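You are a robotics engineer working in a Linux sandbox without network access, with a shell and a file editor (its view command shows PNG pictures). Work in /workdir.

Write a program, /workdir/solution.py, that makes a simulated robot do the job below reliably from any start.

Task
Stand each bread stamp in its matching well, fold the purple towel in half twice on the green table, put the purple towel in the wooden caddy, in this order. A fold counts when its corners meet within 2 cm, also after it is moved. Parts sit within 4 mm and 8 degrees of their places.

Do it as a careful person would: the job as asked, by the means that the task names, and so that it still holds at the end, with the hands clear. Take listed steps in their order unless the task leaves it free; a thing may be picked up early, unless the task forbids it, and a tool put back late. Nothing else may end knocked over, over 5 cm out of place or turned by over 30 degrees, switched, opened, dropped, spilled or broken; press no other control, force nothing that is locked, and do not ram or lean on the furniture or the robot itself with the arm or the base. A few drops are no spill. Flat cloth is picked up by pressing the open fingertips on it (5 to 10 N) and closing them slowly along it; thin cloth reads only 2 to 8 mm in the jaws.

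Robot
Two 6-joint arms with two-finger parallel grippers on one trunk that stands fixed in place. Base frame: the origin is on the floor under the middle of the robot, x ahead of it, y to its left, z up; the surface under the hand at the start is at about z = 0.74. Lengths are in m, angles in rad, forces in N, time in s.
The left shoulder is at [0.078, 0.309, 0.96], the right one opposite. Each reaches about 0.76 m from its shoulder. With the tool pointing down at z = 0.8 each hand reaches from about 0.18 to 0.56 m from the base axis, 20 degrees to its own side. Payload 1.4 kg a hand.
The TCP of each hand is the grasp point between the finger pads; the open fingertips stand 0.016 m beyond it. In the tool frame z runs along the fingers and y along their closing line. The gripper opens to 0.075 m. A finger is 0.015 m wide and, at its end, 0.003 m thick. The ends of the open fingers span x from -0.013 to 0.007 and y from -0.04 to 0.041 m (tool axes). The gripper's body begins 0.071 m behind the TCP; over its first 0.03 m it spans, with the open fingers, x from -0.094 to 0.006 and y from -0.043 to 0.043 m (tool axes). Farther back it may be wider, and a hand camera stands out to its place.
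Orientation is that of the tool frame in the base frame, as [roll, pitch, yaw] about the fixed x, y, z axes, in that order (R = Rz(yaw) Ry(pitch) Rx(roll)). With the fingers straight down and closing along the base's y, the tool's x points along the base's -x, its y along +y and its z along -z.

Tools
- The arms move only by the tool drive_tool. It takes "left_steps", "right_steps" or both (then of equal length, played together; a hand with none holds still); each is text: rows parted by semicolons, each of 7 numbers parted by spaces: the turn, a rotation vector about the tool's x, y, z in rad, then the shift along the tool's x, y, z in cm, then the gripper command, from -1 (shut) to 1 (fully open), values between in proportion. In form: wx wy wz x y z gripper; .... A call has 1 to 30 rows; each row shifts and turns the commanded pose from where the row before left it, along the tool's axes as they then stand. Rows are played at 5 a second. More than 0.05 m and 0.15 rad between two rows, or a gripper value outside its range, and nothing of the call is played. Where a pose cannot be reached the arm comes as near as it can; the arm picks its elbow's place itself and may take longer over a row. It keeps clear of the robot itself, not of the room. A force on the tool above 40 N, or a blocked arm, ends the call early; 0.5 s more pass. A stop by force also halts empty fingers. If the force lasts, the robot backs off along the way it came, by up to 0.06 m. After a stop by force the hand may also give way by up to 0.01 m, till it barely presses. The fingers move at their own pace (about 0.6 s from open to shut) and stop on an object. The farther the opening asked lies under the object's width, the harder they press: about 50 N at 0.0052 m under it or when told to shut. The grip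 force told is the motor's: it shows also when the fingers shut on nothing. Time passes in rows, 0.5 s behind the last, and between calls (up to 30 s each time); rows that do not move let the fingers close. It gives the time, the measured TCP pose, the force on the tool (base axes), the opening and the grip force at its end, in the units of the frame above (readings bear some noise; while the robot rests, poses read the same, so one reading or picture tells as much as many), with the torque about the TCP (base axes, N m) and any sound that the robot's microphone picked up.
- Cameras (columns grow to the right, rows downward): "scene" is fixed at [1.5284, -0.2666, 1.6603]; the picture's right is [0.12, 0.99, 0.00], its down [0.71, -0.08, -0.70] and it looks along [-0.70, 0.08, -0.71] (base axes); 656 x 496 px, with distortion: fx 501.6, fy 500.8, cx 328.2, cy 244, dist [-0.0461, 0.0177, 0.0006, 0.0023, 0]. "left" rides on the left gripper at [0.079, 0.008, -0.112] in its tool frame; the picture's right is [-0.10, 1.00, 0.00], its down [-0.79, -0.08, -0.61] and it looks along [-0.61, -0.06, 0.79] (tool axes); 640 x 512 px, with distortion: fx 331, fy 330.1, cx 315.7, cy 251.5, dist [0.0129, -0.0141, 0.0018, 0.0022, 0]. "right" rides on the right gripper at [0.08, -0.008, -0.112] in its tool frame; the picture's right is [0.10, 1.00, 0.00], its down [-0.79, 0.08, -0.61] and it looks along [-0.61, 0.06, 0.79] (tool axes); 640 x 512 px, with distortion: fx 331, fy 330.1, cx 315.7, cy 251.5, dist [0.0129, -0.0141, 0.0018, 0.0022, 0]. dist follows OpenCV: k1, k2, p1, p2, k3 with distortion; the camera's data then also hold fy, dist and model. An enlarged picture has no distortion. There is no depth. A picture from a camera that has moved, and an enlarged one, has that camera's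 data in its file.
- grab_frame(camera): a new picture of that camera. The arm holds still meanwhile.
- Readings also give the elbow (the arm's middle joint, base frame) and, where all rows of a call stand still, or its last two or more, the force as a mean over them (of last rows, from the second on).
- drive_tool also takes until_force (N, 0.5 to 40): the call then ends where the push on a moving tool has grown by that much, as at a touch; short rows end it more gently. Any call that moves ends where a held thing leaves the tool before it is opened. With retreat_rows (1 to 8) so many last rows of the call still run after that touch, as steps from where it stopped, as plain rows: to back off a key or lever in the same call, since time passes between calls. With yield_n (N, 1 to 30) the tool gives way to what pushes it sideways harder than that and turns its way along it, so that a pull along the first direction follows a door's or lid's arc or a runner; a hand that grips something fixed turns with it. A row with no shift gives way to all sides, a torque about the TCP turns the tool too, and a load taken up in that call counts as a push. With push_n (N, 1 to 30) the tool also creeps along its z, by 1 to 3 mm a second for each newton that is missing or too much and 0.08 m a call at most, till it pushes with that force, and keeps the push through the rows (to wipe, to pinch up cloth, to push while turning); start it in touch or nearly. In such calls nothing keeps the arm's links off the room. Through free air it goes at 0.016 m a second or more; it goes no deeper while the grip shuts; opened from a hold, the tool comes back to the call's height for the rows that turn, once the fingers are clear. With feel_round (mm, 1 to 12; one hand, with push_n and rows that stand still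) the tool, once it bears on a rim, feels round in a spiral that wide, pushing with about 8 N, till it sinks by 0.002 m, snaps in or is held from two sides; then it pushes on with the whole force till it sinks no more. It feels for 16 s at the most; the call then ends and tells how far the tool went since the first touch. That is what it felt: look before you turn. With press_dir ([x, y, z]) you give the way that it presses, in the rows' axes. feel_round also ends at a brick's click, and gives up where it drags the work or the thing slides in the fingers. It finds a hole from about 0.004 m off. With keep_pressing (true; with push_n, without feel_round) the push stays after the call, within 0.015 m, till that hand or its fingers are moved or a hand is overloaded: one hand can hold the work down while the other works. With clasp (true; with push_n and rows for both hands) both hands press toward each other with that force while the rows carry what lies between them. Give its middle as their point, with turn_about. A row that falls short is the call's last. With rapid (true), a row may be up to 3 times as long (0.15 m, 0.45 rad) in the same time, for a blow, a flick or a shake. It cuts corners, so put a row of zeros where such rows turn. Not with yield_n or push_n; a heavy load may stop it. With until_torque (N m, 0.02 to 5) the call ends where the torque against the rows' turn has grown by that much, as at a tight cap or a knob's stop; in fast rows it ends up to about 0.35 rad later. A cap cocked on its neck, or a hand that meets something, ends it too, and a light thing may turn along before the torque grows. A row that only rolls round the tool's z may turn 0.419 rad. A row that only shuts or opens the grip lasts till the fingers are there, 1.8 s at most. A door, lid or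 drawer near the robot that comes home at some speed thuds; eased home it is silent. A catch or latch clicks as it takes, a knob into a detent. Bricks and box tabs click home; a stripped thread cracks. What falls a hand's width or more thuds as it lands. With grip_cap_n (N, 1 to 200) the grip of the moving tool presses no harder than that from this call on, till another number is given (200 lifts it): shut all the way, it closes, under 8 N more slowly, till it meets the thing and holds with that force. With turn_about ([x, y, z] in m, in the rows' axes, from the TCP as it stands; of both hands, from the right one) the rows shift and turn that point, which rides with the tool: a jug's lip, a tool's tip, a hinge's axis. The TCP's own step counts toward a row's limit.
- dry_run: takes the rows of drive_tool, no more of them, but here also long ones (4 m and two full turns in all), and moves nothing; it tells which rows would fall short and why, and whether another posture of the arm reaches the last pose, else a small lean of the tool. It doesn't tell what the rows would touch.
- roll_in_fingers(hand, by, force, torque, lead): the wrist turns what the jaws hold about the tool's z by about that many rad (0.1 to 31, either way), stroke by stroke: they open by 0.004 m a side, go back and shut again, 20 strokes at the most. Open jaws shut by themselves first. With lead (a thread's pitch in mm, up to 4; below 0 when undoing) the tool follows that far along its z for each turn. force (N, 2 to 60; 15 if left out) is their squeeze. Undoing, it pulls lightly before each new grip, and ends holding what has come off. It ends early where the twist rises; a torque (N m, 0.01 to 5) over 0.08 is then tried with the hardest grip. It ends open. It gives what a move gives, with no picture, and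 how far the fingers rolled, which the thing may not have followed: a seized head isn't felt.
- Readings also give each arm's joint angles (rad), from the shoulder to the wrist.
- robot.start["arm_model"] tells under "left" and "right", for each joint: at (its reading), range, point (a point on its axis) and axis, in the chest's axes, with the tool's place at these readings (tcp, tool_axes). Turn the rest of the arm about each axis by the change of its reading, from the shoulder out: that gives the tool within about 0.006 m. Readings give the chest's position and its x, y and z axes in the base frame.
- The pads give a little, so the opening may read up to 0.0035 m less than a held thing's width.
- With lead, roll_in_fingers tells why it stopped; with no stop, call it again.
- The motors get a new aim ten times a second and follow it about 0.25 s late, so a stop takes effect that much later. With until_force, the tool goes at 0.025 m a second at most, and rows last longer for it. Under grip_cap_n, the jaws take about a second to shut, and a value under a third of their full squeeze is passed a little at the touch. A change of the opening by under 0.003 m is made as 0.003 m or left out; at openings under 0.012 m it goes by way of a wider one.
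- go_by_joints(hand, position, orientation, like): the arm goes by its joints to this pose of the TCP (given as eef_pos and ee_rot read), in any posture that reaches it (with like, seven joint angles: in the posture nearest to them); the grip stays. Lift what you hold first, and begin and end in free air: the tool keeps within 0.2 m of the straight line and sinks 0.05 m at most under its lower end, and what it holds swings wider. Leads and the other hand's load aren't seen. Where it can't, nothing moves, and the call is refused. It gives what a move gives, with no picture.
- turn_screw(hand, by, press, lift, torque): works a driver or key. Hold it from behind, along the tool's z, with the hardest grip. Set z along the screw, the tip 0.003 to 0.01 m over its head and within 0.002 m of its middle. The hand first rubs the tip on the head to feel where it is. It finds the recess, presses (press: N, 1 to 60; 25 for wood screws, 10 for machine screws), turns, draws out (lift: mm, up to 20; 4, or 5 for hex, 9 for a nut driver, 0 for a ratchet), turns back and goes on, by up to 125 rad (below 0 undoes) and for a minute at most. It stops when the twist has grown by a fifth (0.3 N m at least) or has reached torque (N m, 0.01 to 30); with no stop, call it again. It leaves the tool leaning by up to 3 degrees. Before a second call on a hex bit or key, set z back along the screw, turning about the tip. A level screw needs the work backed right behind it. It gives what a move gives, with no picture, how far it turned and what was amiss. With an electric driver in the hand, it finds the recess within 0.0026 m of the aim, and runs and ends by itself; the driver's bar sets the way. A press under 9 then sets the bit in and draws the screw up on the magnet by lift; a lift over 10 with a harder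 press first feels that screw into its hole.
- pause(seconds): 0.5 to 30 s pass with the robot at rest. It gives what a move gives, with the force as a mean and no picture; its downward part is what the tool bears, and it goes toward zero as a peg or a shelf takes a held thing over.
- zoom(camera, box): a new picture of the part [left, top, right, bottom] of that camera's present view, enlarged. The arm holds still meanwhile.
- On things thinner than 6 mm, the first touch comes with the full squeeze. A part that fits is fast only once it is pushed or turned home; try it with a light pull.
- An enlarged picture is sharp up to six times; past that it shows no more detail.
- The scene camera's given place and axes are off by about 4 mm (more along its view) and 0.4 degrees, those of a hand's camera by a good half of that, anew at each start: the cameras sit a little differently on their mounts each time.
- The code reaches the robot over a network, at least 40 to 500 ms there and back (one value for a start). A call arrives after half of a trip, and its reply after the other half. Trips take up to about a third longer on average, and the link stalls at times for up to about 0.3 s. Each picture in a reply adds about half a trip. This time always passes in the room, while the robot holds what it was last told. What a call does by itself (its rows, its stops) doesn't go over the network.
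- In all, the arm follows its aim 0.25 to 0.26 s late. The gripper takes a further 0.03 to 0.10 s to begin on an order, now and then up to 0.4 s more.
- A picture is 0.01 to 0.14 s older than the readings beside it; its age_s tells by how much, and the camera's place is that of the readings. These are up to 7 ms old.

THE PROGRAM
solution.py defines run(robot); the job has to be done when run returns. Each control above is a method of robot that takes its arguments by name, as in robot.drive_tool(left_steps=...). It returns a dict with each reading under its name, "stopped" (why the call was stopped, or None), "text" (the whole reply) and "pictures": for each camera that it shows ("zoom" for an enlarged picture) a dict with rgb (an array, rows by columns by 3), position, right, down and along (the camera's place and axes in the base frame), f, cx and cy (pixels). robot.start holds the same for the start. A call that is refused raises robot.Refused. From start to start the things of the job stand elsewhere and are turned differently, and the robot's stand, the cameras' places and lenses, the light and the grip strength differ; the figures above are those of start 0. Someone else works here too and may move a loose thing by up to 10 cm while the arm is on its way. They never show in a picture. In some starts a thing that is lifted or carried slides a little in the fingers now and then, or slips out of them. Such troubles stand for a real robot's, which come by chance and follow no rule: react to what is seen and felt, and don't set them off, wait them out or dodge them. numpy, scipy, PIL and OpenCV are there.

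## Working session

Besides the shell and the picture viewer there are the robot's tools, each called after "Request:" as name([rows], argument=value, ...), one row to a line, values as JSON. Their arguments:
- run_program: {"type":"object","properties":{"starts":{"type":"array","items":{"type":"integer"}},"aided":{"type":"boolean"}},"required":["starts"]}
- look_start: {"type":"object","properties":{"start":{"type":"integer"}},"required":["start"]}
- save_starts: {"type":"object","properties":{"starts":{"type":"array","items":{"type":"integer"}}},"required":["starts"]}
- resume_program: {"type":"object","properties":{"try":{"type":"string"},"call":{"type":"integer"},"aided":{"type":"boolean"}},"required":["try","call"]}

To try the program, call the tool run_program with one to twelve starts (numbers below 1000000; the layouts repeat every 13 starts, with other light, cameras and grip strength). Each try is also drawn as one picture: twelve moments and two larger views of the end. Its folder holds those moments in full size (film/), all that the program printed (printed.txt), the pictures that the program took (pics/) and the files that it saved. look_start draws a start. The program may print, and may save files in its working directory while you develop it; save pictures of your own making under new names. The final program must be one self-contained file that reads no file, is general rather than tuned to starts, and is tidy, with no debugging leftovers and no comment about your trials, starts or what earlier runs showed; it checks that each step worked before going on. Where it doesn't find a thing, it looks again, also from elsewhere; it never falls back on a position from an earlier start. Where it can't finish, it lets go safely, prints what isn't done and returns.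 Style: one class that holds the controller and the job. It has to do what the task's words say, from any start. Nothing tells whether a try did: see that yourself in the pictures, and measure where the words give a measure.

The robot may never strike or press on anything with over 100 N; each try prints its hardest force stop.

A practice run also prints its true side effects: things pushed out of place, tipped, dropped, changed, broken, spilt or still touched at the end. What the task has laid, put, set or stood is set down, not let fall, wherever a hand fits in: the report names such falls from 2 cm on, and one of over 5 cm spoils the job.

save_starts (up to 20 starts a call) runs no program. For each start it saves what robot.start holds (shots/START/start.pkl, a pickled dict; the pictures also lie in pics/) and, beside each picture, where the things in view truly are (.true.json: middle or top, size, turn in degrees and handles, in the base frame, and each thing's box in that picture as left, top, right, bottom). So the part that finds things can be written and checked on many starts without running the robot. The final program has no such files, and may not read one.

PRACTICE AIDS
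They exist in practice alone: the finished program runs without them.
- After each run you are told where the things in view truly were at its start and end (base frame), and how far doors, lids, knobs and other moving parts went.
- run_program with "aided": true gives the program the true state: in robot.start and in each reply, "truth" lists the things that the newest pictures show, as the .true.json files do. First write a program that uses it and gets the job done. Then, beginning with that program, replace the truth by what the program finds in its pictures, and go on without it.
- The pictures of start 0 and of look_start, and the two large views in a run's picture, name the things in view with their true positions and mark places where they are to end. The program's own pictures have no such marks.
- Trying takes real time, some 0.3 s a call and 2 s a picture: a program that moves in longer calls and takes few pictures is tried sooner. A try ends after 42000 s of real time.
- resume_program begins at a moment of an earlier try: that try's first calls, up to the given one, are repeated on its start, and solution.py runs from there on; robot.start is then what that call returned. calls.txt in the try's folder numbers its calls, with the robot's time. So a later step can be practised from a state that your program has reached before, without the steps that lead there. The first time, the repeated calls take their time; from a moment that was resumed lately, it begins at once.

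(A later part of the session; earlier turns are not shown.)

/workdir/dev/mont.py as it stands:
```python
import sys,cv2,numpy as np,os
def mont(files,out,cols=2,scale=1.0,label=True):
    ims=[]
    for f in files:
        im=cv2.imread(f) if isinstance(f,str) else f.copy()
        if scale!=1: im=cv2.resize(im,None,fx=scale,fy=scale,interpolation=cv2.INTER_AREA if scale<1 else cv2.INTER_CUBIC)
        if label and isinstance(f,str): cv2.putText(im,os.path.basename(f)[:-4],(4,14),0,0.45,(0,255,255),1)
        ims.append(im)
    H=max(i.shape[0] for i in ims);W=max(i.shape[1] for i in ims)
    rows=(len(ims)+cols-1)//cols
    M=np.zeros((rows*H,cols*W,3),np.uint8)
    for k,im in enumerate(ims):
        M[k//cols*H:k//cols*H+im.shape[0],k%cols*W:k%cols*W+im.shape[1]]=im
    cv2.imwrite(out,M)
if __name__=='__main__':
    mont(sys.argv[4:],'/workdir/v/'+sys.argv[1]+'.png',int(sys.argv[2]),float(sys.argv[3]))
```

```bash
cd /workdir/src; cat b_job.py c_towel.py dev_tail.py build.sh last.sh
```

```text
# ---------------------------------------------------------------- the controller and the job

class Job:
    def __init__(self, robot):
        self.robot, self.reading = robot, robot.start
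        self.bias = {hand: np.zeros(6) for hand in SIDE}
        self.aim = {hand: self.read_pose(hand) for hand in SIDE}
        self.goal = {hand: Step(*self.aim[hand], FULL_OPENING, 0.0) for hand in SIDE}
        self.scene_fix = np.eye(3), np.zeros(3)
        self.mount_fix = {hand: np.zeros(3) for hand in SIDE}
        self.overview = self.caddy = self.table_corner = None

    # ---- moving

    def read_pose(self, hand):
        return np.array(self.reading[hand + "_eef_pos"]), Rotation.from_euler("xyz", self.reading[hand + "_ee_rot"]).as_matrix()

    def width(self, hand):
        return self.reading[hand + "_width"]

    def calibrated(self, hand, pose):
        return pose_of(hand, joints_of(hand, *pose)[0] + self.bias[hand])

    def pose(self, hand):
        """Where the tool truly is."""
        return self.calibrated(hand, self.read_pose(hand))

    def room(self, hand, position, axes):
        """The room to the limits of reach at a true pose; below 0 the pose can't be reached."""
        q, room = joints_of(hand, position, axes)
        return min(room, joints_of(hand, *pose_of(hand, q - self.bias[hand]))[1])

    def drive(self, plans, pace=0.045, **options):
        """Leads one hand or both through lists of steps; returns why the robot stopped, or None."""
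        rows = {hand: [self.goal[hand]] for hand in plans}
        for stage in zip(*plans.values()):
            count = 1
            for hand, wish in zip(plans, stage):
                start = rows[hand][-1]
                end = start._replace(**{name: value for name, value in wish._asdict().items() if value is not None})
                rows[hand].append(end)
                count = max(count, wish.rows or 1, np.linalg.norm(end.position - start.position) / pace + abs(end.push - start.push) / 4,
                            np.linalg.norm(turn_between(start.axes, end.axes)) / 0.135)
            for row in rows.values():
                row[-1:] = [between(*row[-2:], part) for part in np.linspace(0, 1, int(np.ceil(count)) + 1)[1:]]
        for hand, row in rows.items():
            if min(self.room(hand, step.position, step.axes) for step in row[1:]) < -0.02:
                raise Trouble(f"the {hand} hand can't reach that far")
        for first in range(1, len(row), 30):
            steps = {hand + "_steps": ";".join(self.row_to(hand, step) for step in row[first:first + 30]) for hand, row in rows.items()}
            self.reading = self.robot.drive_tool(**steps, **options)
            if self.reading["stopped"]:
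                for hand in plans:
                    self.take_over(hand)
                return self.reading["stopped"]
        return None

    def row_to(self, hand, step):
        """The row that leads on to a step. To push down, the soft joints are aimed as far past it as they will yield."""
        q = joints_of(hand, step.position, step.axes)[0]
        if step.push:
            heights = np.array([fingertips(*pose_of(hand, q + 1e-4 * one))[2] for one in np.eye(7, 6)])
            q = q - step.push * (heights[:6] - heights[6]) / 1e-4 / JOINT_STIFFNESS
        (position, axes), (old_position, old_axes) = pose_of(hand, q - self.bias[hand]), self.aim[hand]
        self.aim[hand], self.goal[hand] = (position, axes), step
        row = *turn_between(old_axes, axes), *(100 * (position - old_position) @ old_axes), 2 * step.opening / FULL_OPENING - 1
        return " ".join(f"{value:.5f}" for value in row)

    def take_over(self, hand):
        """Goes on from where the tool is, as the robot does after a stop."""
        self.aim[hand] = self.read_pose(hand)
        self.goal[hand] = Step(*self.pose(hand), self.goal[hand].opening, 0.0)

    def swing(self, targets):
        """Steps that lead each hand to its target by even turns of the joints."""
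        joints = {hand: [joints_of(hand, *step[:2])[0] for step in (self.goal[hand], target)] for hand, target in targets.items()}
        count = int(max(abs(last - first).max() for first, last in joints.values()) / 0.25) + 2
        return {hand: [Step(*pose_of(hand, q), targets[hand].opening) for q in np.linspace(first, last, count)[1:]]
                for hand, (first, last) in joints.items()}

    def rest_pose(self, hand):
        position = np.array([0.24, 0.42 * SIDE[hand], 1.06])
        return position, tool_axes(heading(position - shoulder(hand)), 0.3)

    def park(self, *hands):
        self.drive(self.swing({hand: Step(*self.rest_pose(hand), FULL_OPENING) for hand in hands}))

    # ---- looking

    def scene_view(self, point=None, width=None):
        """A picture from the scene camera: all of it, or enlarged to this width around a point."""
        if point is None:
            picture = self.robot.grab_frame(camera="scene")["pictures"]["scene"]
        else:
            size = np.array(self.overview.image.shape[1::-1])
            half = np.minimum(width * self.overview.K[0, 0] / np.linalg.norm(point - self.overview.t) / 2, size[0] / 2) * size / size[0]
            middle = np.clip(project(self.overview, point), half, size - half)
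            picture = self.robot.zoom(camera="scene", box=[int(value) for value in (*(middle - half), *(middle + half))])["pictures"]["zoom"]
        view = make_view(picture)
        view.R, view.t = self.scene_fix[0] @ view.R, view.t + self.scene_fix[1]
        if point is None:
            self.overview = view
        return view

    def hand_view(self, hand):
        view = make_view(self.robot.grab_frame(camera=hand)["pictures"][hand])
        position, axes = self.read_pose(hand)
        view.hand, view.joints = hand, joints_of(hand, position, axes)[0]
        view.mount = axes.T @ view.R, (view.t - position) @ axes
        view.R, view.t = self.hand_camera(view, self.bias[hand])
        return view

    def hand_camera(self, view, bias):
        position, axes = pose_of(view.hand, view.joints + bias)
        return axes @ view.mount[0], position + axes @ (view.mount[1] + self.mount_fix[view.hand])

    def look_at(self, hand, point, distance, tilt=0.0, roll=0.0):
        """A hand's picture that has the point in the part that the fingers leave free."""
        for tilt, distance in product(np.arange(tilt, 1.2, 0.1), distance + np.arange(3) * 0.05):
            axes = tool_axes(heading(point - shoulder(hand)), tilt, roll)
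            position = point - axes @ (distance * np.array([-0.34, 0, 0.94]) + [0.079, 0, -0.112])
            if position[2] > TABLE_Z + 0.15 and self.room(hand, position, axes) > 0.08:
                self.drive(self.swing({hand: Step(position, axes, FULL_OPENING)}))
                return self.hand_view(hand)
        raise Trouble(f"the {hand} hand has no view of {point.round(2)}")

    # ---- calibration

    def find_caddy(self):
        """Finds the caddy with the scene camera; returns the enlarged view of it."""
        axes, origin = find_rectangle(self.scene_view(), (WOOD, WHITE), (0.145, 0.14), TABLE_Z + 0.015)
        view, fits = self.scene_view(origin, 0.62), []
        for quarter in range(4):
            caddy = caddy_body(axes @ turn(quarter * np.pi / 2 * Z), origin)
            caddy.t = on_level(view, project(view, origin) + best_shift(view, caddy, 24)[0], TABLE_Z)
            fits.append((align_flat([view], caddy).count, caddy))
        count, self.caddy = max(fits, key=lambda fit: fit[0])
        if count < 170:
            raise Trouble("the caddy was not found")
        return view

    def calibrate(self):
        """Finds the joints' offsets, the caddy's place and the scene camera's error, from views of the caddy."""
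        self.park(*SIDE)
        scene, sightings = self.find_caddy(), []
        for hand in (RIGHT, LEFT):
            for distance, tilt, roll in ((0.36, 0.0, 0.0), (0.3, 0.5, 0.8), (0.32, 0.4, -0.8)):
                view = self.look_at(hand, placed(self.caddy, 0.03 * Y), distance, tilt, roll)
                fit = align_camera(view, self.caddy, 50)
                if fit.share > 0.4 and fit.count > 120:
                    spread = np.linalg.inv(fit.certainty) + np.diag(np.repeat([0.003, 0.001], 3) ** 2)
                    sightings.append((view, np.linalg.cholesky(np.linalg.inv(spread)).T))
                    self.fit_bias(sightings, False)
            self.park(hand)
        if min(sum(view.hand == hand for view, _ in sightings) for hand in SIDE) < 2:
            raise Trouble("the hands' cameras don't see the caddy well")
        self.mount_fix = {hand: mount_error([view for view, _ in sightings if view.hand == hand]) for hand in SIDE}
        axes, origin = scene.R, scene.t
        self.fit_bias(sightings, True)
        align_camera(scene, self.caddy, 40, (0.01, 0.01))
        self.scene_fix = scene.R @ axes.T @ self.scene_fix[0], scene.t - origin + self.scene_fix[1]
        self.table_corner = near_right_corner(self.scene_view(), self.caddy.t)

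    def fit_bias(self, sightings, move_caddy):
        """Fits the joints' offsets, and a shift and turn of the caddy, to the cameras' sightings of it."""
        middle = self.caddy.t

        def residuals(values):
            spin, shift = turn(values[14] * Z), np.array([*values[12:14], 0])
            misses = [values / np.r_[np.tile([0.012, 0.012, 0.012, 0.022, 0.022, 0.035], 2), 0.015, 0.015, 0.01]]
            for view, weight in sightings:
                axes, origin = self.hand_camera(view, values[:6] if view.hand == LEFT else values[6:12])
                misses.append(weight @ np.r_[turn_between(spin @ view.R, axes), origin - spin @ (view.t - middle) - middle - shift])
            return np.concatenate(misses)

        solution = least_squares(residuals, np.zeros(15), x_scale=0.01)
        self.fit_log = solution
        self.bias = {LEFT: solution.x[:6], RIGHT: solution.x[6:12]}
        for hand in SIDE:
            self.goal[hand] = Step(*self.calibrated(hand, self.aim[hand]), *self.goal[hand][2:])
        if move_caddy:
            self.caddy.R, self.caddy.t = turn(solution.x[14] * Z) @ self.caddy.R, middle + [*solution.x[12:14], 0]


    # ---- handling cloth

    def tip(self, hand):
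        return fingertips(*self.pose(hand))

    def cloth_axes(self, hand, points, across, least=0.0):
        """The most upright tool whose jaws close level along a direction and that reaches all the points."""
        choices = []
        for sign, tilt in product((1, -1), np.arange(-0.6, 0.61, 0.05)):
            axes = tool_axes(heading(sign * across) - np.pi / 2, tilt)
            room = min(self.room(hand, *tips_at(point, axes)[:2]) for point in points)
            choices.append((abs(tilt - least) + 20 * max(0, 0.08 - room) + 0.05 * abs(joints_of(hand, points[0], axes)[0][5]), room, axes))
        _, room, axes = min(choices, key=lambda choice: choice[0])
        return axes if room > 0.02 else None

    def find_towel(self):
        """The flat towel's middle and the direction of its short sides, from its far edge."""
        middle = self.table_corner + [0.2, 0.28, 0]
        view = self.scene_view(middle, 0.75)
        points = towel_points(view, middle)
        if len(points) < 0.5 * TOWEL_WIDTH * TOWEL_LENGTH * 1e6:
            raise Trouble("the towel is not seen lying open")
        far_left, far_right = corner_of(points, X + Y), corner_of(points, X - Y)
        along = unit(far_left - far_right)
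        across = np.cross(along, Z)
        whole = np.linalg.norm(far_left - far_right) > TOWEL_LENGTH - 0.015
        far = (far_left + far_right) / 2 if whole else far_left - TOWEL_LENGTH / 2 * along
        return Record(view=view, middle=far - TOWEL_WIDTH / 2 * across, across=across, along=along, whole=whole, points=points)

    def drag_towel(self, towel, shift):
        """Slides the towel, with the right hand's open fingers pressed on the side that leads."""
        spots = [towel.middle + (TOWEL_LENGTH / 2 - 0.05) * np.sign(shift @ towel.along) * towel.along + part * towel.across
                 for part in np.arange(-0.11, 0.111, 0.01)]
        for spot in sorted(spots, key=lambda spot: -unit(spot - towel.middle) @ shift):
            axes = self.cloth_axes(RIGHT, [spot + 0.03 * Z, spot + shift + 0.03 * Z], towel.along)
            if min(spot[0], spot[0] + shift[0]) > self.table_corner[0] + 0.035 and axes is not None:
                break
        else:
            raise Trouble("the towel can't be slid within reach")
        self.drive(self.swing({RIGHT: tips_at(spot + 0.04 * Z, axes, 0.05)}))
        self.drive({RIGHT: [tips_at(spot + 0.005 * Z, axes), tips_at(spot - 0.002 * Z, axes, push=5, rows=2),
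                            tips_at(spot + shift - 0.002 * Z, axes), Step(rows=1), Step(push=0), tips_at(spot + shift + 0.04 * Z, axes)]}, pace=0.03)

    def pinch(self, spots, axes, gap, inward=None):
        """Presses the open fingertips on the cloth and closes them along it; inward keeps the finger on that side still."""
        def closed(hand, opening, **more):
            slide = inward[hand] * (gap - opening) / 2 if inward else 0
            return tips_at(spots[hand] - 0.002 * Z + slide, axes[hand], opening, **more)

        self.drive({hand: [tips_at(spots[hand] + 0.006 * Z, axes[hand], gap), closed(hand, gap, push=8, rows=3),
                           closed(hand, 0.012, rows=6), closed(hand, 0.0), Step(rows=2)] for hand in spots})
        for _ in range(3):
            weak = [hand for hand in spots if self.reading[hand + "_grip_force"] < 15]
            if weak:
                self.drive({hand: [Step(opening=0.008), Step(opening=0.0), Step(rows=2)] for hand in weak})

import builtins, os, pickle, time
np.set_printoptions(precision=4, suppress=True, linewidth=170)
def log(*a):
    with open('log.txt', 'a') as f: builtins.print(*a, file=f)
def things(r): return {t['name'] + ('_top' if 'top' in t else ''): t for t in r.get('truth', [])}
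def start_no(): return int(os.getcwd().split('start')[-1].split('_')[0])
class Spy:
    def __init__(s, robot): s.r = robot; s.start = robot.start; s.Refused = robot.Refused; s.truth = things(robot.start); s.n = 0; s.pics = []
    def __getattr__(s, name):
        def call(**kw):
            r = getattr(s.r, name)(**kw); s.n += 1; s.truth.update(things(r)); s.last = r
            x = [l for l in r['text'].split('\n') if not l.startswith(('left_', 'right_', 'chest', 'clock', 'left joints', 'right joints'))]
            if x and name == 'drive_tool': log('  TEXT', s.n, ' '.join(x)[:300])
            return r
        return call
class Dev(Job):
    def __init__(s, robot):
        super().__init__(Spy(robot))
    def drive(s, *a, **k):
        r = super().drive(*a, **k)
        if s.overview is not None: s.save()
        return r
    def show(s, *hands, tag=''):
        for h in hands:
            p, R = s.pose(h); g, G = s.goal[h][:2]
            dq = joints_of(h, *s.read_pose(h))[0] - joints_of(h, *s.aim[h])[0]
            log(tag, '#%d' % s.robot.n, h[0], 't', s.reading['clock'], p, 'err', ((p - g) * 1000).round(1), np.degrees(G @ turn_between(G, R)).round(1), 'dq', (dq * 1000).round(), 'F', s.reading[h + '_force'], 'w', s.width(h), s.reading[h + '_grip_force'])
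    def towel(s, tag=''):
        t = s.robot.truth['purple towel']
        C = np.array(t['own_corners']); D = np.linalg.norm(C[:, None] - C[None], axis=2)
        log('TOWEL', tag, '#%d' % s.robot.n, C.round(3).tolist(), 'd01,02,03,12,13,23', (D[np.triu_indices(4, 1)] * 1000).round(), 'top', t['top_z'], 'open', t['lies_open'])
        return C
    def save(s, name='state.pkl'):
        pickle.dump({k: v for k, v in s.__dict__.items() if k not in ('robot', 'reading', 'fit_log') and not k.startswith('overview')} | dict(goal={h: tuple(g) for h, g in s.goal.items()}, overview=Record(K=s.overview.K, R=s.overview.R, t=s.overview.t, image=np.zeros((*s.overview.image.shape[:2], 0)))), open('%03d_' % s.robot.n + name, 'wb'))
    def load(s, f):
        d = pickle.load(open(f, 'rb')); s.__dict__.update(d)
        if 'goal' not in d: s.goal = {h: Step(*s.calibrated(h, s.aim[h]), s.opening[h], 0.0) for h in SIDE}
        else: s.goal = {h: Step(*g) for h, g in d['goal'].items()}
    def z(s, p, w=0.6, tag=''):
        s.scene_view(np.array(p, float), w); return s.towel(tag)

def _leaned(s, h, p, base, room=0.1):
    way = np.cross(unit(flat(p) - flat(shoulder(h))), Z)
    for t in np.arange(0, 1.3, 0.02):
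        R = turn(t * way) @ base
        if s.room(h, p - R @ FINGERTIP, R) > room: break
    return R
Dev.leaned = _leaned
def _corners(s, p, w, tag): return [flat(c) for c in s.z(p, w, tag) + s.off]
Dev.corners = _corners
EOF_MARK = 0
def _strip(j, mid):
    view = j.scene_view(np.array(mid), 0.6); P = towel_points(view, mid, 0.003)
    K = [corner_of(P, s * X + u * Y) for s, u in ((1, 1), (-1, 1), (-1, -1), (1, -1))]
    j.towel('strip'); log('K', np.array(K)[:, :2].round(3).tolist())
    return view, P, K
Dev.strip = _strip
#!/bin/sh
# build.sh experiment.py
cd /workdir/src; cat a_head.py b_job.py $(ls c_*.py 2>/dev/null) dev_tail.py "$1" > ../solution.py; python -c "import ast;ast.parse(open('../solution.py').read())"
#!/bin/sh
# last.sh N cols scale
cd /workdir; date; d=$(ls -d runs/* | tail -1); echo $d $(ls $d | grep pkl) last call $(tail -n 1 $d/calls.txt); cat $d/log.txt; grep -A12 Traceback $d/printed.txt; python dev/mont.py a ${2:-3} ${3:-0.8} $(ls $d/pics/*.png | tail -${1:-6})
```

```bash
cd /workdir/src; cat e9.py e10.py e14.py e15.py
```

```text
def run(robot):
    j = Dev(robot); t0 = time.time(); j.calibrate(); log('mount', j.mount_fix, 'corner', j.table_corner, j.caddy.t)
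    j.off = j.caddy.t - flat(j.robot.truth['wooden caddy']['centre']); j.save()
    near = j.table_corner[0]; reach = TOWEL_LENGTH / 2 - 0.055
    for k in range(3):
        T = j.find_towel(); C = j.towel('seen') + j.off; log('middle', T.middle, flat(C.mean(0)), heading(T.across), T.whole)
        goal = flat([near + 0.075 + reach * abs(T.along[0]), j.caddy.t[1] - 0.165 - TOWEL_LENGTH / 2 * T.along[1] - TOWEL_WIDTH / 2 * abs(T.across[1])])
        M = {h: T.middle + SIDE[h] * reach * T.along for h in SIDE}
        A = {h: j.cloth_axes(h, [M[h] + 0.03 * Z], T.across) for h in SIDE}
        if T.whole and A[LEFT] is not None and A[RIGHT] is not None and A[LEFT][2, 2] < -0.86: break
        shift = goal - T.middle; shift[0] = max(shift[0], -0.07); log('drag', shift)
        j.drag_towel(T, shift); j.park(RIGHT)
    log([A[h][:, 2] for h in SIDE])
    j.drive(j.swing({h: tips_at(M[h] + 0.03 * Z, A[h], 0.04) for h in SIDE}))
    for h in SIDE:
        s, q = cloth_shift(j.hand_view(h), T.view, M[h]); log(h, 'shift', s, q); M[h] = M[h] + s
    j.M, j.A, j.T = M, A, Record(middle=T.middle, across=T.across, along=T.along); j.save()
    j.pinch(M, A, 0.04); j.show(*SIDE, tag='pinched')
    j.drive({h: [tips_at(M[h] + 0.02 * Z, A[h], push=0, rows=3)] for h in SIDE})
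    ym = j.caddy.t[1] - 0.41
    def at(h, x, z): return flat([x, ym + SIDE[h] * reach]) + z * Z
    R = {h: turn(-heading(T.across) * Z) @ A[h] for h in SIDE}
    def go(P, **kw):
        log(j.drive({h: [tips_at(at(h, *p), R[h]) for p in P] for h in SIDE}, **kw)); j.show(*SIDE)
    go([(T.middle[0] - 0.06, 0.13), (near - 0.03, 0.17)], pace=0.03); j.z([0.3, ym, 0.83], 0.6, 'hang'); j.R = R; j.save()
    go([(near - 0.03, 0.05)], pace=0.03); j.z([0.3, ym, 0.76], 0.6, 'low')
    go([(near + 0.10, 0.035), (near + 0.17, 0.015)], pace=0.02); j.z([0.35, ym, 0.74], 0.6, 'laid'); j.save()
    j.drive({h: [tips_at(at(h, near + 0.185, 0.012), R[h], 0.03, rows=2), tips_at(at(h, near + 0.2, 0.015), R[h]), tips_at(at(h, near + 0.18, 0.06), R[h])] for h in SIDE})
    j.park(*SIDE); j.z([0.38, ym, 0.74], 0.55, 'folded'); j.save(); log('real', time.time() - t0)
def run(robot):
    j = Dev(robot); j.load('/workdir/runs/018_start4/035_state.pkl'); t0 = time.time()
    log('caddy yaw', heading(j.caddy.R[:, 0]), 'fix', cv2.Rodrigues(j.scene_fix[0])[0].ravel(), j.scene_fix[1], j.bias)
    T = {h: fingertips(*j.goal[h][:2]) for h in SIDE}; R = {LEFT: turn(-0.15 * X) @ j.R[LEFT], RIGHT: j.R[RIGHT]}
    j.drive({h: [tips_at(T[h] + [0.012, 0, -0.003], R[h], 0.024, rows=2), tips_at(T[h] + [0.03, 0, -0.003], R[h], rows=2), tips_at(T[h] + [0.02, 0, 0.05], R[h])] for h in SIDE})
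    j.park(*SIDE); view, P, K = j.strip([0.39, -0.22, 0.74]); j.save()
    along = unit(K[1] - K[2]); across = np.cross(along, Z); mid = (K[1] + K[2]) / 2
    band = P[abs((P - mid) @ along) < 0.03]; t = (band - mid) @ across; log('width', t.min(), t.max())
    M = mid + (t.min() + t.max()) / 2 * across
    A = j.cloth_axes(RIGHT, [M + 0.03 * Z, M + 0.26 * Z], along); log(A[:, 2])
    j.drive(j.swing({RIGHT: tips_at(M + 0.07 * Z, A, 0.045)}))
    j.hand_view(RIGHT); j.M, j.A, j.along = M, A, along; j.save(); log('real', time.time() - t0)
def run(robot):
    j = Dev(robot); j.load('/workdir/runs/019_start4/003_state.pkl'); t0 = time.time()
    gap, s = 0.045, 0.036
    M = flat([0.395, -0.02]); A = j.cloth_axes(RIGHT, [M + 0.03 * Z, M + 0.19 * Z], Y); log(A[:, 2])
    j.drive(j.swing({RIGHT: tips_at(M + 0.08 * Z - 0.04 * X, A, gap)}))
    P = towel_points(j.hand_view(RIGHT), M, 0.003)
    corner, back = corner_of(P, -X + Y), corner_of(P, X + Y)
    line = corner[0] + 0.072; edge = P[abs(P[:, 0] - line) < 0.01][:, 1].max(); log(corner, back, 'edge', edge)
    B = flat([line, edge - s]); M = B + gap / 2 * Y
    j.drive({RIGHT: [tips_at(M + 0.015 * Z, A, gap)]}); j.hand_view(RIGHT); j.B, j.A, j.rel = B, A, corner - B; j.save()
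    j.pinch({RIGHT: M}, {RIGHT: A}, gap, {RIGHT: -Y}); j.show(RIGHT); j.hand_view(RIGHT); j.towel('pinched')
    zt = 0.23 - j.rel[1] - 0.02; top = flat([line, j.caddy.t[1] - 0.2])
    j.drive({RIGHT: [tips_at(B + 0.02 * Z, A, push=0, rows=2), tips_at(top + zt * Z, A)]}, pace=0.025)
    j.hand_view(RIGHT); C = j.z([0.39, -0.1, 0.8], 0.55, 'up'); j.save()
    T = flat((C[2] + C[3]) / 2) + [-0.002, -0.003, 0]; E = T + [-j.rel[0], j.rel[1], 0]
    def L(a): return turn(a * X) @ tool_axes(0, 0.1)
    j.drive({RIGHT: [tips_at(E + 0.13 * Y + 0.125 * Z, L(0.3)), tips_at(E + 0.05 * Y + 0.055 * Z, L(0.7)), tips_at(E + 0.012 * Z, L(0.95))]}, pace=0.02)
    j.show(RIGHT); j.z([0.39, -0.12, 0.75], 0.45, 'down'); j.save()
    j.drive({RIGHT: [tips_at(E + 0.02 * Z + 0.005 * Y, L(0.95), 0.025, rows=2), Step(rows=1), tips_at(E + 0.03 * Z - 0.05 * Y, L(0.95), rows=3), tips_at(E + 0.1 * Z - 0.09 * Y, L(0.6))]})
    j.z([0.39, -0.12, 0.75], 0.4, 'folded'); j.save(); log('real', time.time() - t0)
def run(robot):
    j = Dev(robot); j.load('/workdir/runs/025_start4/002_state.pkl'); t0 = time.time(); j.take_over(LEFT); j.goal[LEFT] = j.goal[LEFT]._replace(opening=0.0)
    import copy
    B, A = j.B, j.A
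    j.row_to(LEFT, tips_at(B - 0.002 * Z, A, 0.0, 8.0))
    def up(p, R): return tips_at(p, j.leaned(LEFT, p, R), push=0)
    j.drive({LEFT: [up(B + 0.02 * Z + 0.01 * Y, A), up(B + 0.14 * Z + 0.06 * Y, A), up(B + 0.27 * Z + 0.1 * Y, A)]}, pace=0.03); j.show(LEFT)
    j.z([0.39, -0.05, 0.87], 0.45, 'up'); j.save()
    y = j.caddy.t[1] - 0.036; x = j.caddy.t[0]
    def at(dx, z, tilt): return up(np.array([x + dx, y, TABLE_Z + z]), tool_axes(0, tilt, ROLL))
    ROLL = min((np.pi / 2, -np.pi / 2), key=lambda r: np.linalg.norm(turn_between(turn(np.pi / 2 * Z) @ A, tool_axes(0, 0, r))))
    j.drive({LEFT: [at(0.0, 0.27, 0.4), at(0.125, 0.26, 0.55)]}, pace=0.03); j.z([x + 0.1, y, 0.87], 0.45, 'over'); j.save()
    j.drive({LEFT: [at(0.105, 0.22, 0.55), at(0.06, 0.19, 0.55), at(0.0, 0.135, 0.55)]}, pace=0.015); j.z([x + 0.05, y, 0.8], 0.4, 'broom')
    j.drive({LEFT: [at(-0.06, 0.07, 0.6), at(-0.09, 0.03, 0.6)]}, pace=0.018); j.z([x, y, 0.75], 0.4, 'laid')
    j.drive({LEFT: [Step(opening=0.03, rows=2), at(-0.115, 0.06, 0.6), at(-0.14, 0.15, 0.6)]}, pace=0.02); j.park(LEFT)
    j.z([x, y, 0.75], 0.4, 'in'); j.save()
    log('real', time.time() - t0)
```

```bash
cd /workdir; cat runs/027_start4/log.txt; ls runs/027_start4 runs/027_start4/pics; cat dev/mont.py; src/last.sh 6 3 0.8 >/dev/null; cat shots/4/pics/*scene*.true.json | head -c 5000
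```

```text
 #1 l t 123.0 [ 0.3993 -0.0572  1.0155] err [-1.9 -2.7 -6.6] [0.6 0.3 0.2] dq [ 8. 11.  7. -3.  7. 10.] F [-2.3, 3.1, -2.7] w 0.0078 45.3
TOWEL up #2 [[0.306, -0.07, 0.838], [0.386, -0.095, 0.753], [0.389, -0.111, 0.767], [0.311, -0.028, 0.789]] d01,02,03,12,13,23 [119. 117.  65.  21. 107. 116.] top 1.032 open 0.1
TOWEL over #4 [[0.52, 0.077, 0.86], [0.566, 0.097, 0.756], [0.573, 0.106, 0.774], [0.544, 0.047, 0.792]] d01,02,03,12,13,23 [115. 105.  78.  21.  65.  68.] top 1.034 open 0.1
TOWEL broom #6 [[0.485, 0.095, 0.749], [0.562, 0.097, 0.754], [0.563, 0.099, 0.775], [0.536, 0.058, 0.751]] d01,02,03,12,13,23 [77. 82. 63. 21. 47. 55.] top 0.906 open 0.17
TOWEL laid #8 [[0.487, 0.104, 0.749], [0.566, 0.1, 0.75], [0.551, 0.111, 0.771], [0.516, 0.063, 0.749]] d01,02,03,12,13,23 [79. 68. 50. 28. 62. 63.] top 0.822 open 0.21
runs/027_start4:
001_state.pkl
002_state.pkl
003_state.pkl
004_state.pkl
005_state.pkl
007_state.pkl
calls.txt
film
film.png
log.txt
pics
printed.txt
solution.py

runs/027_start4/pics:
083_left.json
083_left.png
086_zoom.json
086_zoom.png
088_zoom.json
088_zoom.png
091_zoom.json
091_zoom.png
093_zoom.json
093_zoom.png
import sys,cv2,numpy as np,os
def mont(files,out,cols=2,scale=1.0,label=True):
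    ims=[]
    for f in files:
        im=cv2.imread(f) if isinstance(f,str) else f.copy()
        if scale!=1: im=cv2.resize(im,None,fx=scale,fy=scale,interpolation=cv2.INTER_AREA if scale<1 else cv2.INTER_CUBIC)
        if label and isinstance(f,str): cv2.putText(im,os.path.basename(f)[:-4],(4,14),0,0.45,(0,255,255),1)
        ims.append(im)
    H=max(i.shape[0] for i in ims);W=max(i.shape[1] for i in ims)
    rows=(len(ims)+cols-1)//cols
    M=np.zeros((rows*H,cols*W,3),np.uint8)
    for k,im in enumerate(ims):
        M[k//cols*H:k//cols*H+im.shape[0],k%cols*W:k%cols*W+im.shape[1]]=im
    cv2.imwrite(out,M)
if __name__=='__main__':
    mont(sys.argv[4:],'/workdir/v/'+sys.argv[1]+'.png',int(sys.argv[2]),float(sys.argv[3]))
{"time_s": 0.0, "things": [{"name": "wooden caddy", "centre": [0.47, 0.19, 0.755], "size": [0.28, 0.29, 0.03], "yaw": 90.0, "tilt": 0, "foot_top_z": [0.74, 0.77], "box": [358, 158, 488, 236]}, {"name": "smallest bread stamp", "centre": [0.479, 0.393, 0.796], "size": [0.028, 0.028, 0.092], "yaw": 92.0, "tilt": 0, "foot_top_z": [0.75, 0.842], "box": [486, 162, 502, 194]}, {"name": "small bread stamp", "centre": [0.612, 0.427, 0.796], "size": [0.034, 0.034, 0.092], "yaw": 101.0, "tilt": 0, "foot_top_z": [0.75, 0.842], "box": [517, 188, 537, 223]}, {"name": "medium bread stamp", "centre": [0.342, 0.416, 0.796], "size": [0.04, 0.04, 0.092], "yaw": -164.0, "tilt": 0, "foot_top_z": [0.75, 0.842], "box": [474, 136, 491, 167]}, {"name": "large bread stamp", "centre": [0.418, 0.391, 0.796], "size": [0.047, 0.047, 0.092], "yaw": 92.0, "tilt": 0, "foot_top_z": [0.75, 0.842], "box": [474, 150, 493, 184]}, {"name": "largest bread stamp", "centre": [0.546, 0.395, 0.796], "size": [0.054, 0.054, 0.092], "yaw": 92.0, "tilt": 0, "foot_top_z": [0.75, 0.842], "box": [491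, 175, 514, 212]}, {"name": "purple towel", "centre": [0.457, -0.304, 0.741], "corners": [[0.278, -0.513, 0.741], [0.593, -0.546, 0.74], [0.643, -0.087, 0.741], [0.329, -0.055, 0.742]], "top_z": 0.742, "own_corners": [[0.643, -0.087, 0.741], [0.329, -0.055, 0.742], [0.278, -0.513, 0.741], [0.593, -0.546, 0.74]], "lies_open": 1.0, "box": [135, 175, 325, 252]}, {"name": "green table", "top": [0.67, 0.07, 0.74], "size": [1.18, 0.78], "yaw": 90.0}, {"name": "wooden caddy", "top": [0.47, 0.154, 0.748], "size": [0.192, 0.276], "yaw": 90.0}, {"name": "stamp board", "centre": [0.482, 0.393, 0.745], "size": [0.08, 0.32, 0.01], "yaw": 92.0, "tilt": 0, "foot_top_z": [0.74, 0.75], "box": [457, 161, 531, 232]}]}
```

View /workdir/v/a.png

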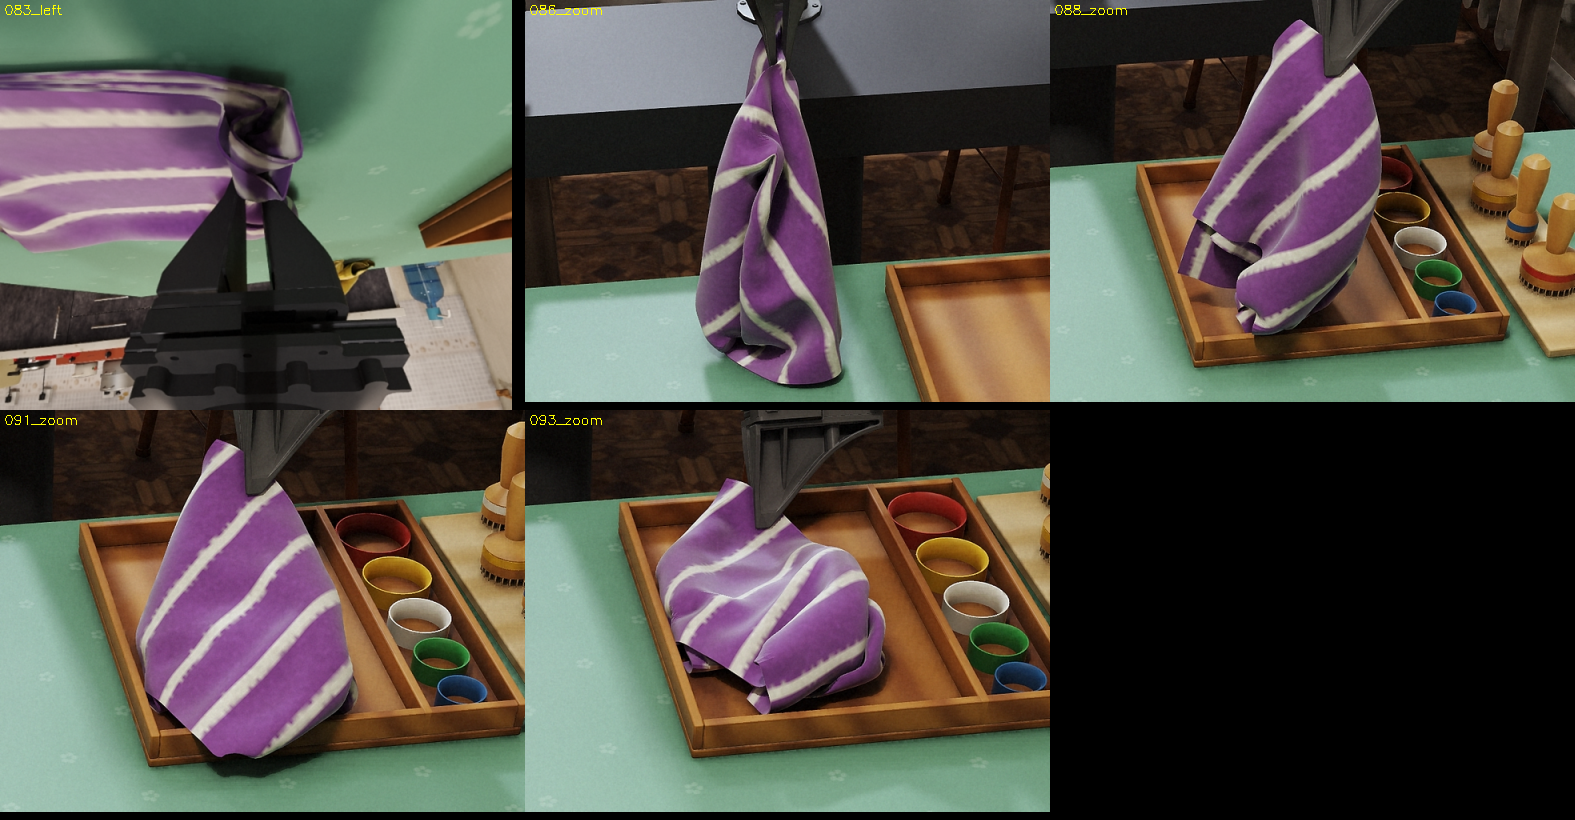

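View /workdir/start0/pics/000_scene.png

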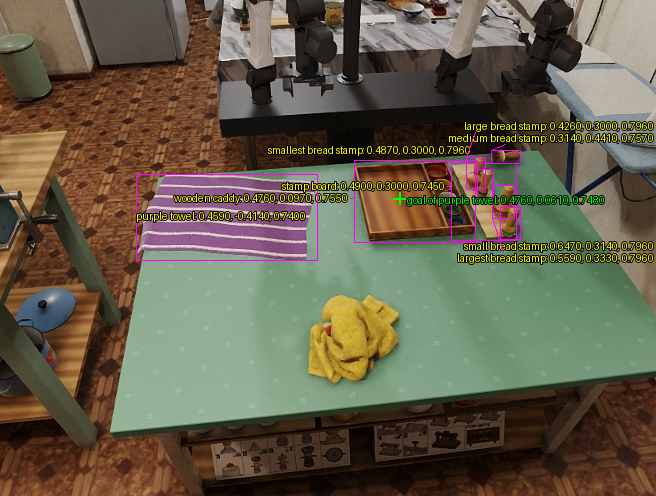

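```bash
cd /workdir; for r in 024 025 026; do echo $r; cat runs/${r}_start4/log.txt; ls runs/${r}_start4/pics; done; python dev/mont.py a 3 0.8 $(ls runs/023_start4/pics/*.png | tail -3) $(ls runs/024_start4/pics/*.png | tail -1) $(ls runs/025_start4/pics/*.png | tail -2)  $(ls runs/026_start4/pics/*.png | tail -3); tail -n 12 runs/026_start4/solution.py
```

```text
024
TOWEL folded #4 [[0.337, -0.309, 0.749], [0.328, -0.31, 0.744], [0.329, -0.317, 0.743], [0.328, -0.313, 0.741]] d01,02,03,12,13,23 [10. 13. 13.  7.  4.  5.] top 0.764 open 0.27
[ 0.2474  0.     -0.9689]
[ 0.3424 -0.1038  0.74  ] [ 0.5256 -0.1191  0.74  ] edge -0.107
069_zoom.json
069_zoom.png
071_right.json
071_right.png
074_zoom.json
074_zoom.png
076_left.json
076_left.png
025
[ 0.4794  0.     -0.8776]
 #3 l t 119.6 [ 0.4041 -0.1474  0.7622] err [ 2.4  7.6 11.6] [ 1.7 -0.4  0.1] dq [ -5. -73. -40.   5.  53. -11.] F [-0.8, 3.3, 10.5] w 0.0088 51.4
TOWEL pinched #4 [[0.332, -0.3, 0.748], [0.326, -0.303, 0.743], [0.328, -0.311, 0.743], [0.327, -0.306, 0.741]] d01,02,03,12,13,23 [ 8. 13. 10.  8.  4.  5.] top 0.776 open 0.24
078_left.json
078_left.png
080_left.json
080_left.png
082_left.json
082_left.png
026
083_left.json
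083_left.png
    def up(p, R): return tips_at(p, j.leaned(LEFT, p, R), push=0)
    j.drive({LEFT: [up(B + 0.02 * Z + 0.01 * Y, A), up(B + 0.14 * Z + 0.06 * Y, A), up(B + 0.27 * Z + 0.1 * Y, A)]}, pace=0.03); j.show(LEFT)
    j.z([0.39, -0.05, 0.87], 0.45, 'up'); j.save()
    y = j.caddy.t[1] - 0.036; x = j.caddy.t[0]
    def at(dx, z, tilt): return up(np.array([x + dx, y, TABLE_Z + z]), tool_axes(0, tilt, ROLL))
    ROLL = min((np.pi / 2, -np.pi / 2), key=lambda r: np.linalg.norm(turn_between(turn(np.pi / 2 * Z) @ A, tool_axes(0, 0, r))))
    j.drive({LEFT: [at(0.0, 0.27, 0.4), at(0.125, 0.26, 0.55)]}, pace=0.03); j.z([x + 0.1, y, 0.87], 0.45, 'over'); j.save()
    j.drive({LEFT: [at(0.105, 0.22, 0.55), at(0.06, 0.19, 0.55), at(0.0, 0.135, 0.55)]}, pace=0.015); j.z([x + 0.05, y, 0.8], 0.4, 'broom')
    j.drive({LEFT: [at(-0.06, 0.07, 0.6), at(-0.09, 0.03, 0.6)]}, pace=0.018); j.z([x, y, 0.75], 0.4, 'laid')
    j.drive({LEFT: [Step(opening=0.03, rows=2), at(-0.115, 0.06, 0.6), at(-0.14, 0.15, 0.6)]}, pace=0.02); j.park(LEFT)
    j.z([x, y, 0.75], 0.4, 'in'); j.save()
    log('real', time.time() - t0)cat: runs/026_start4/log.txt: No such file or directory
```

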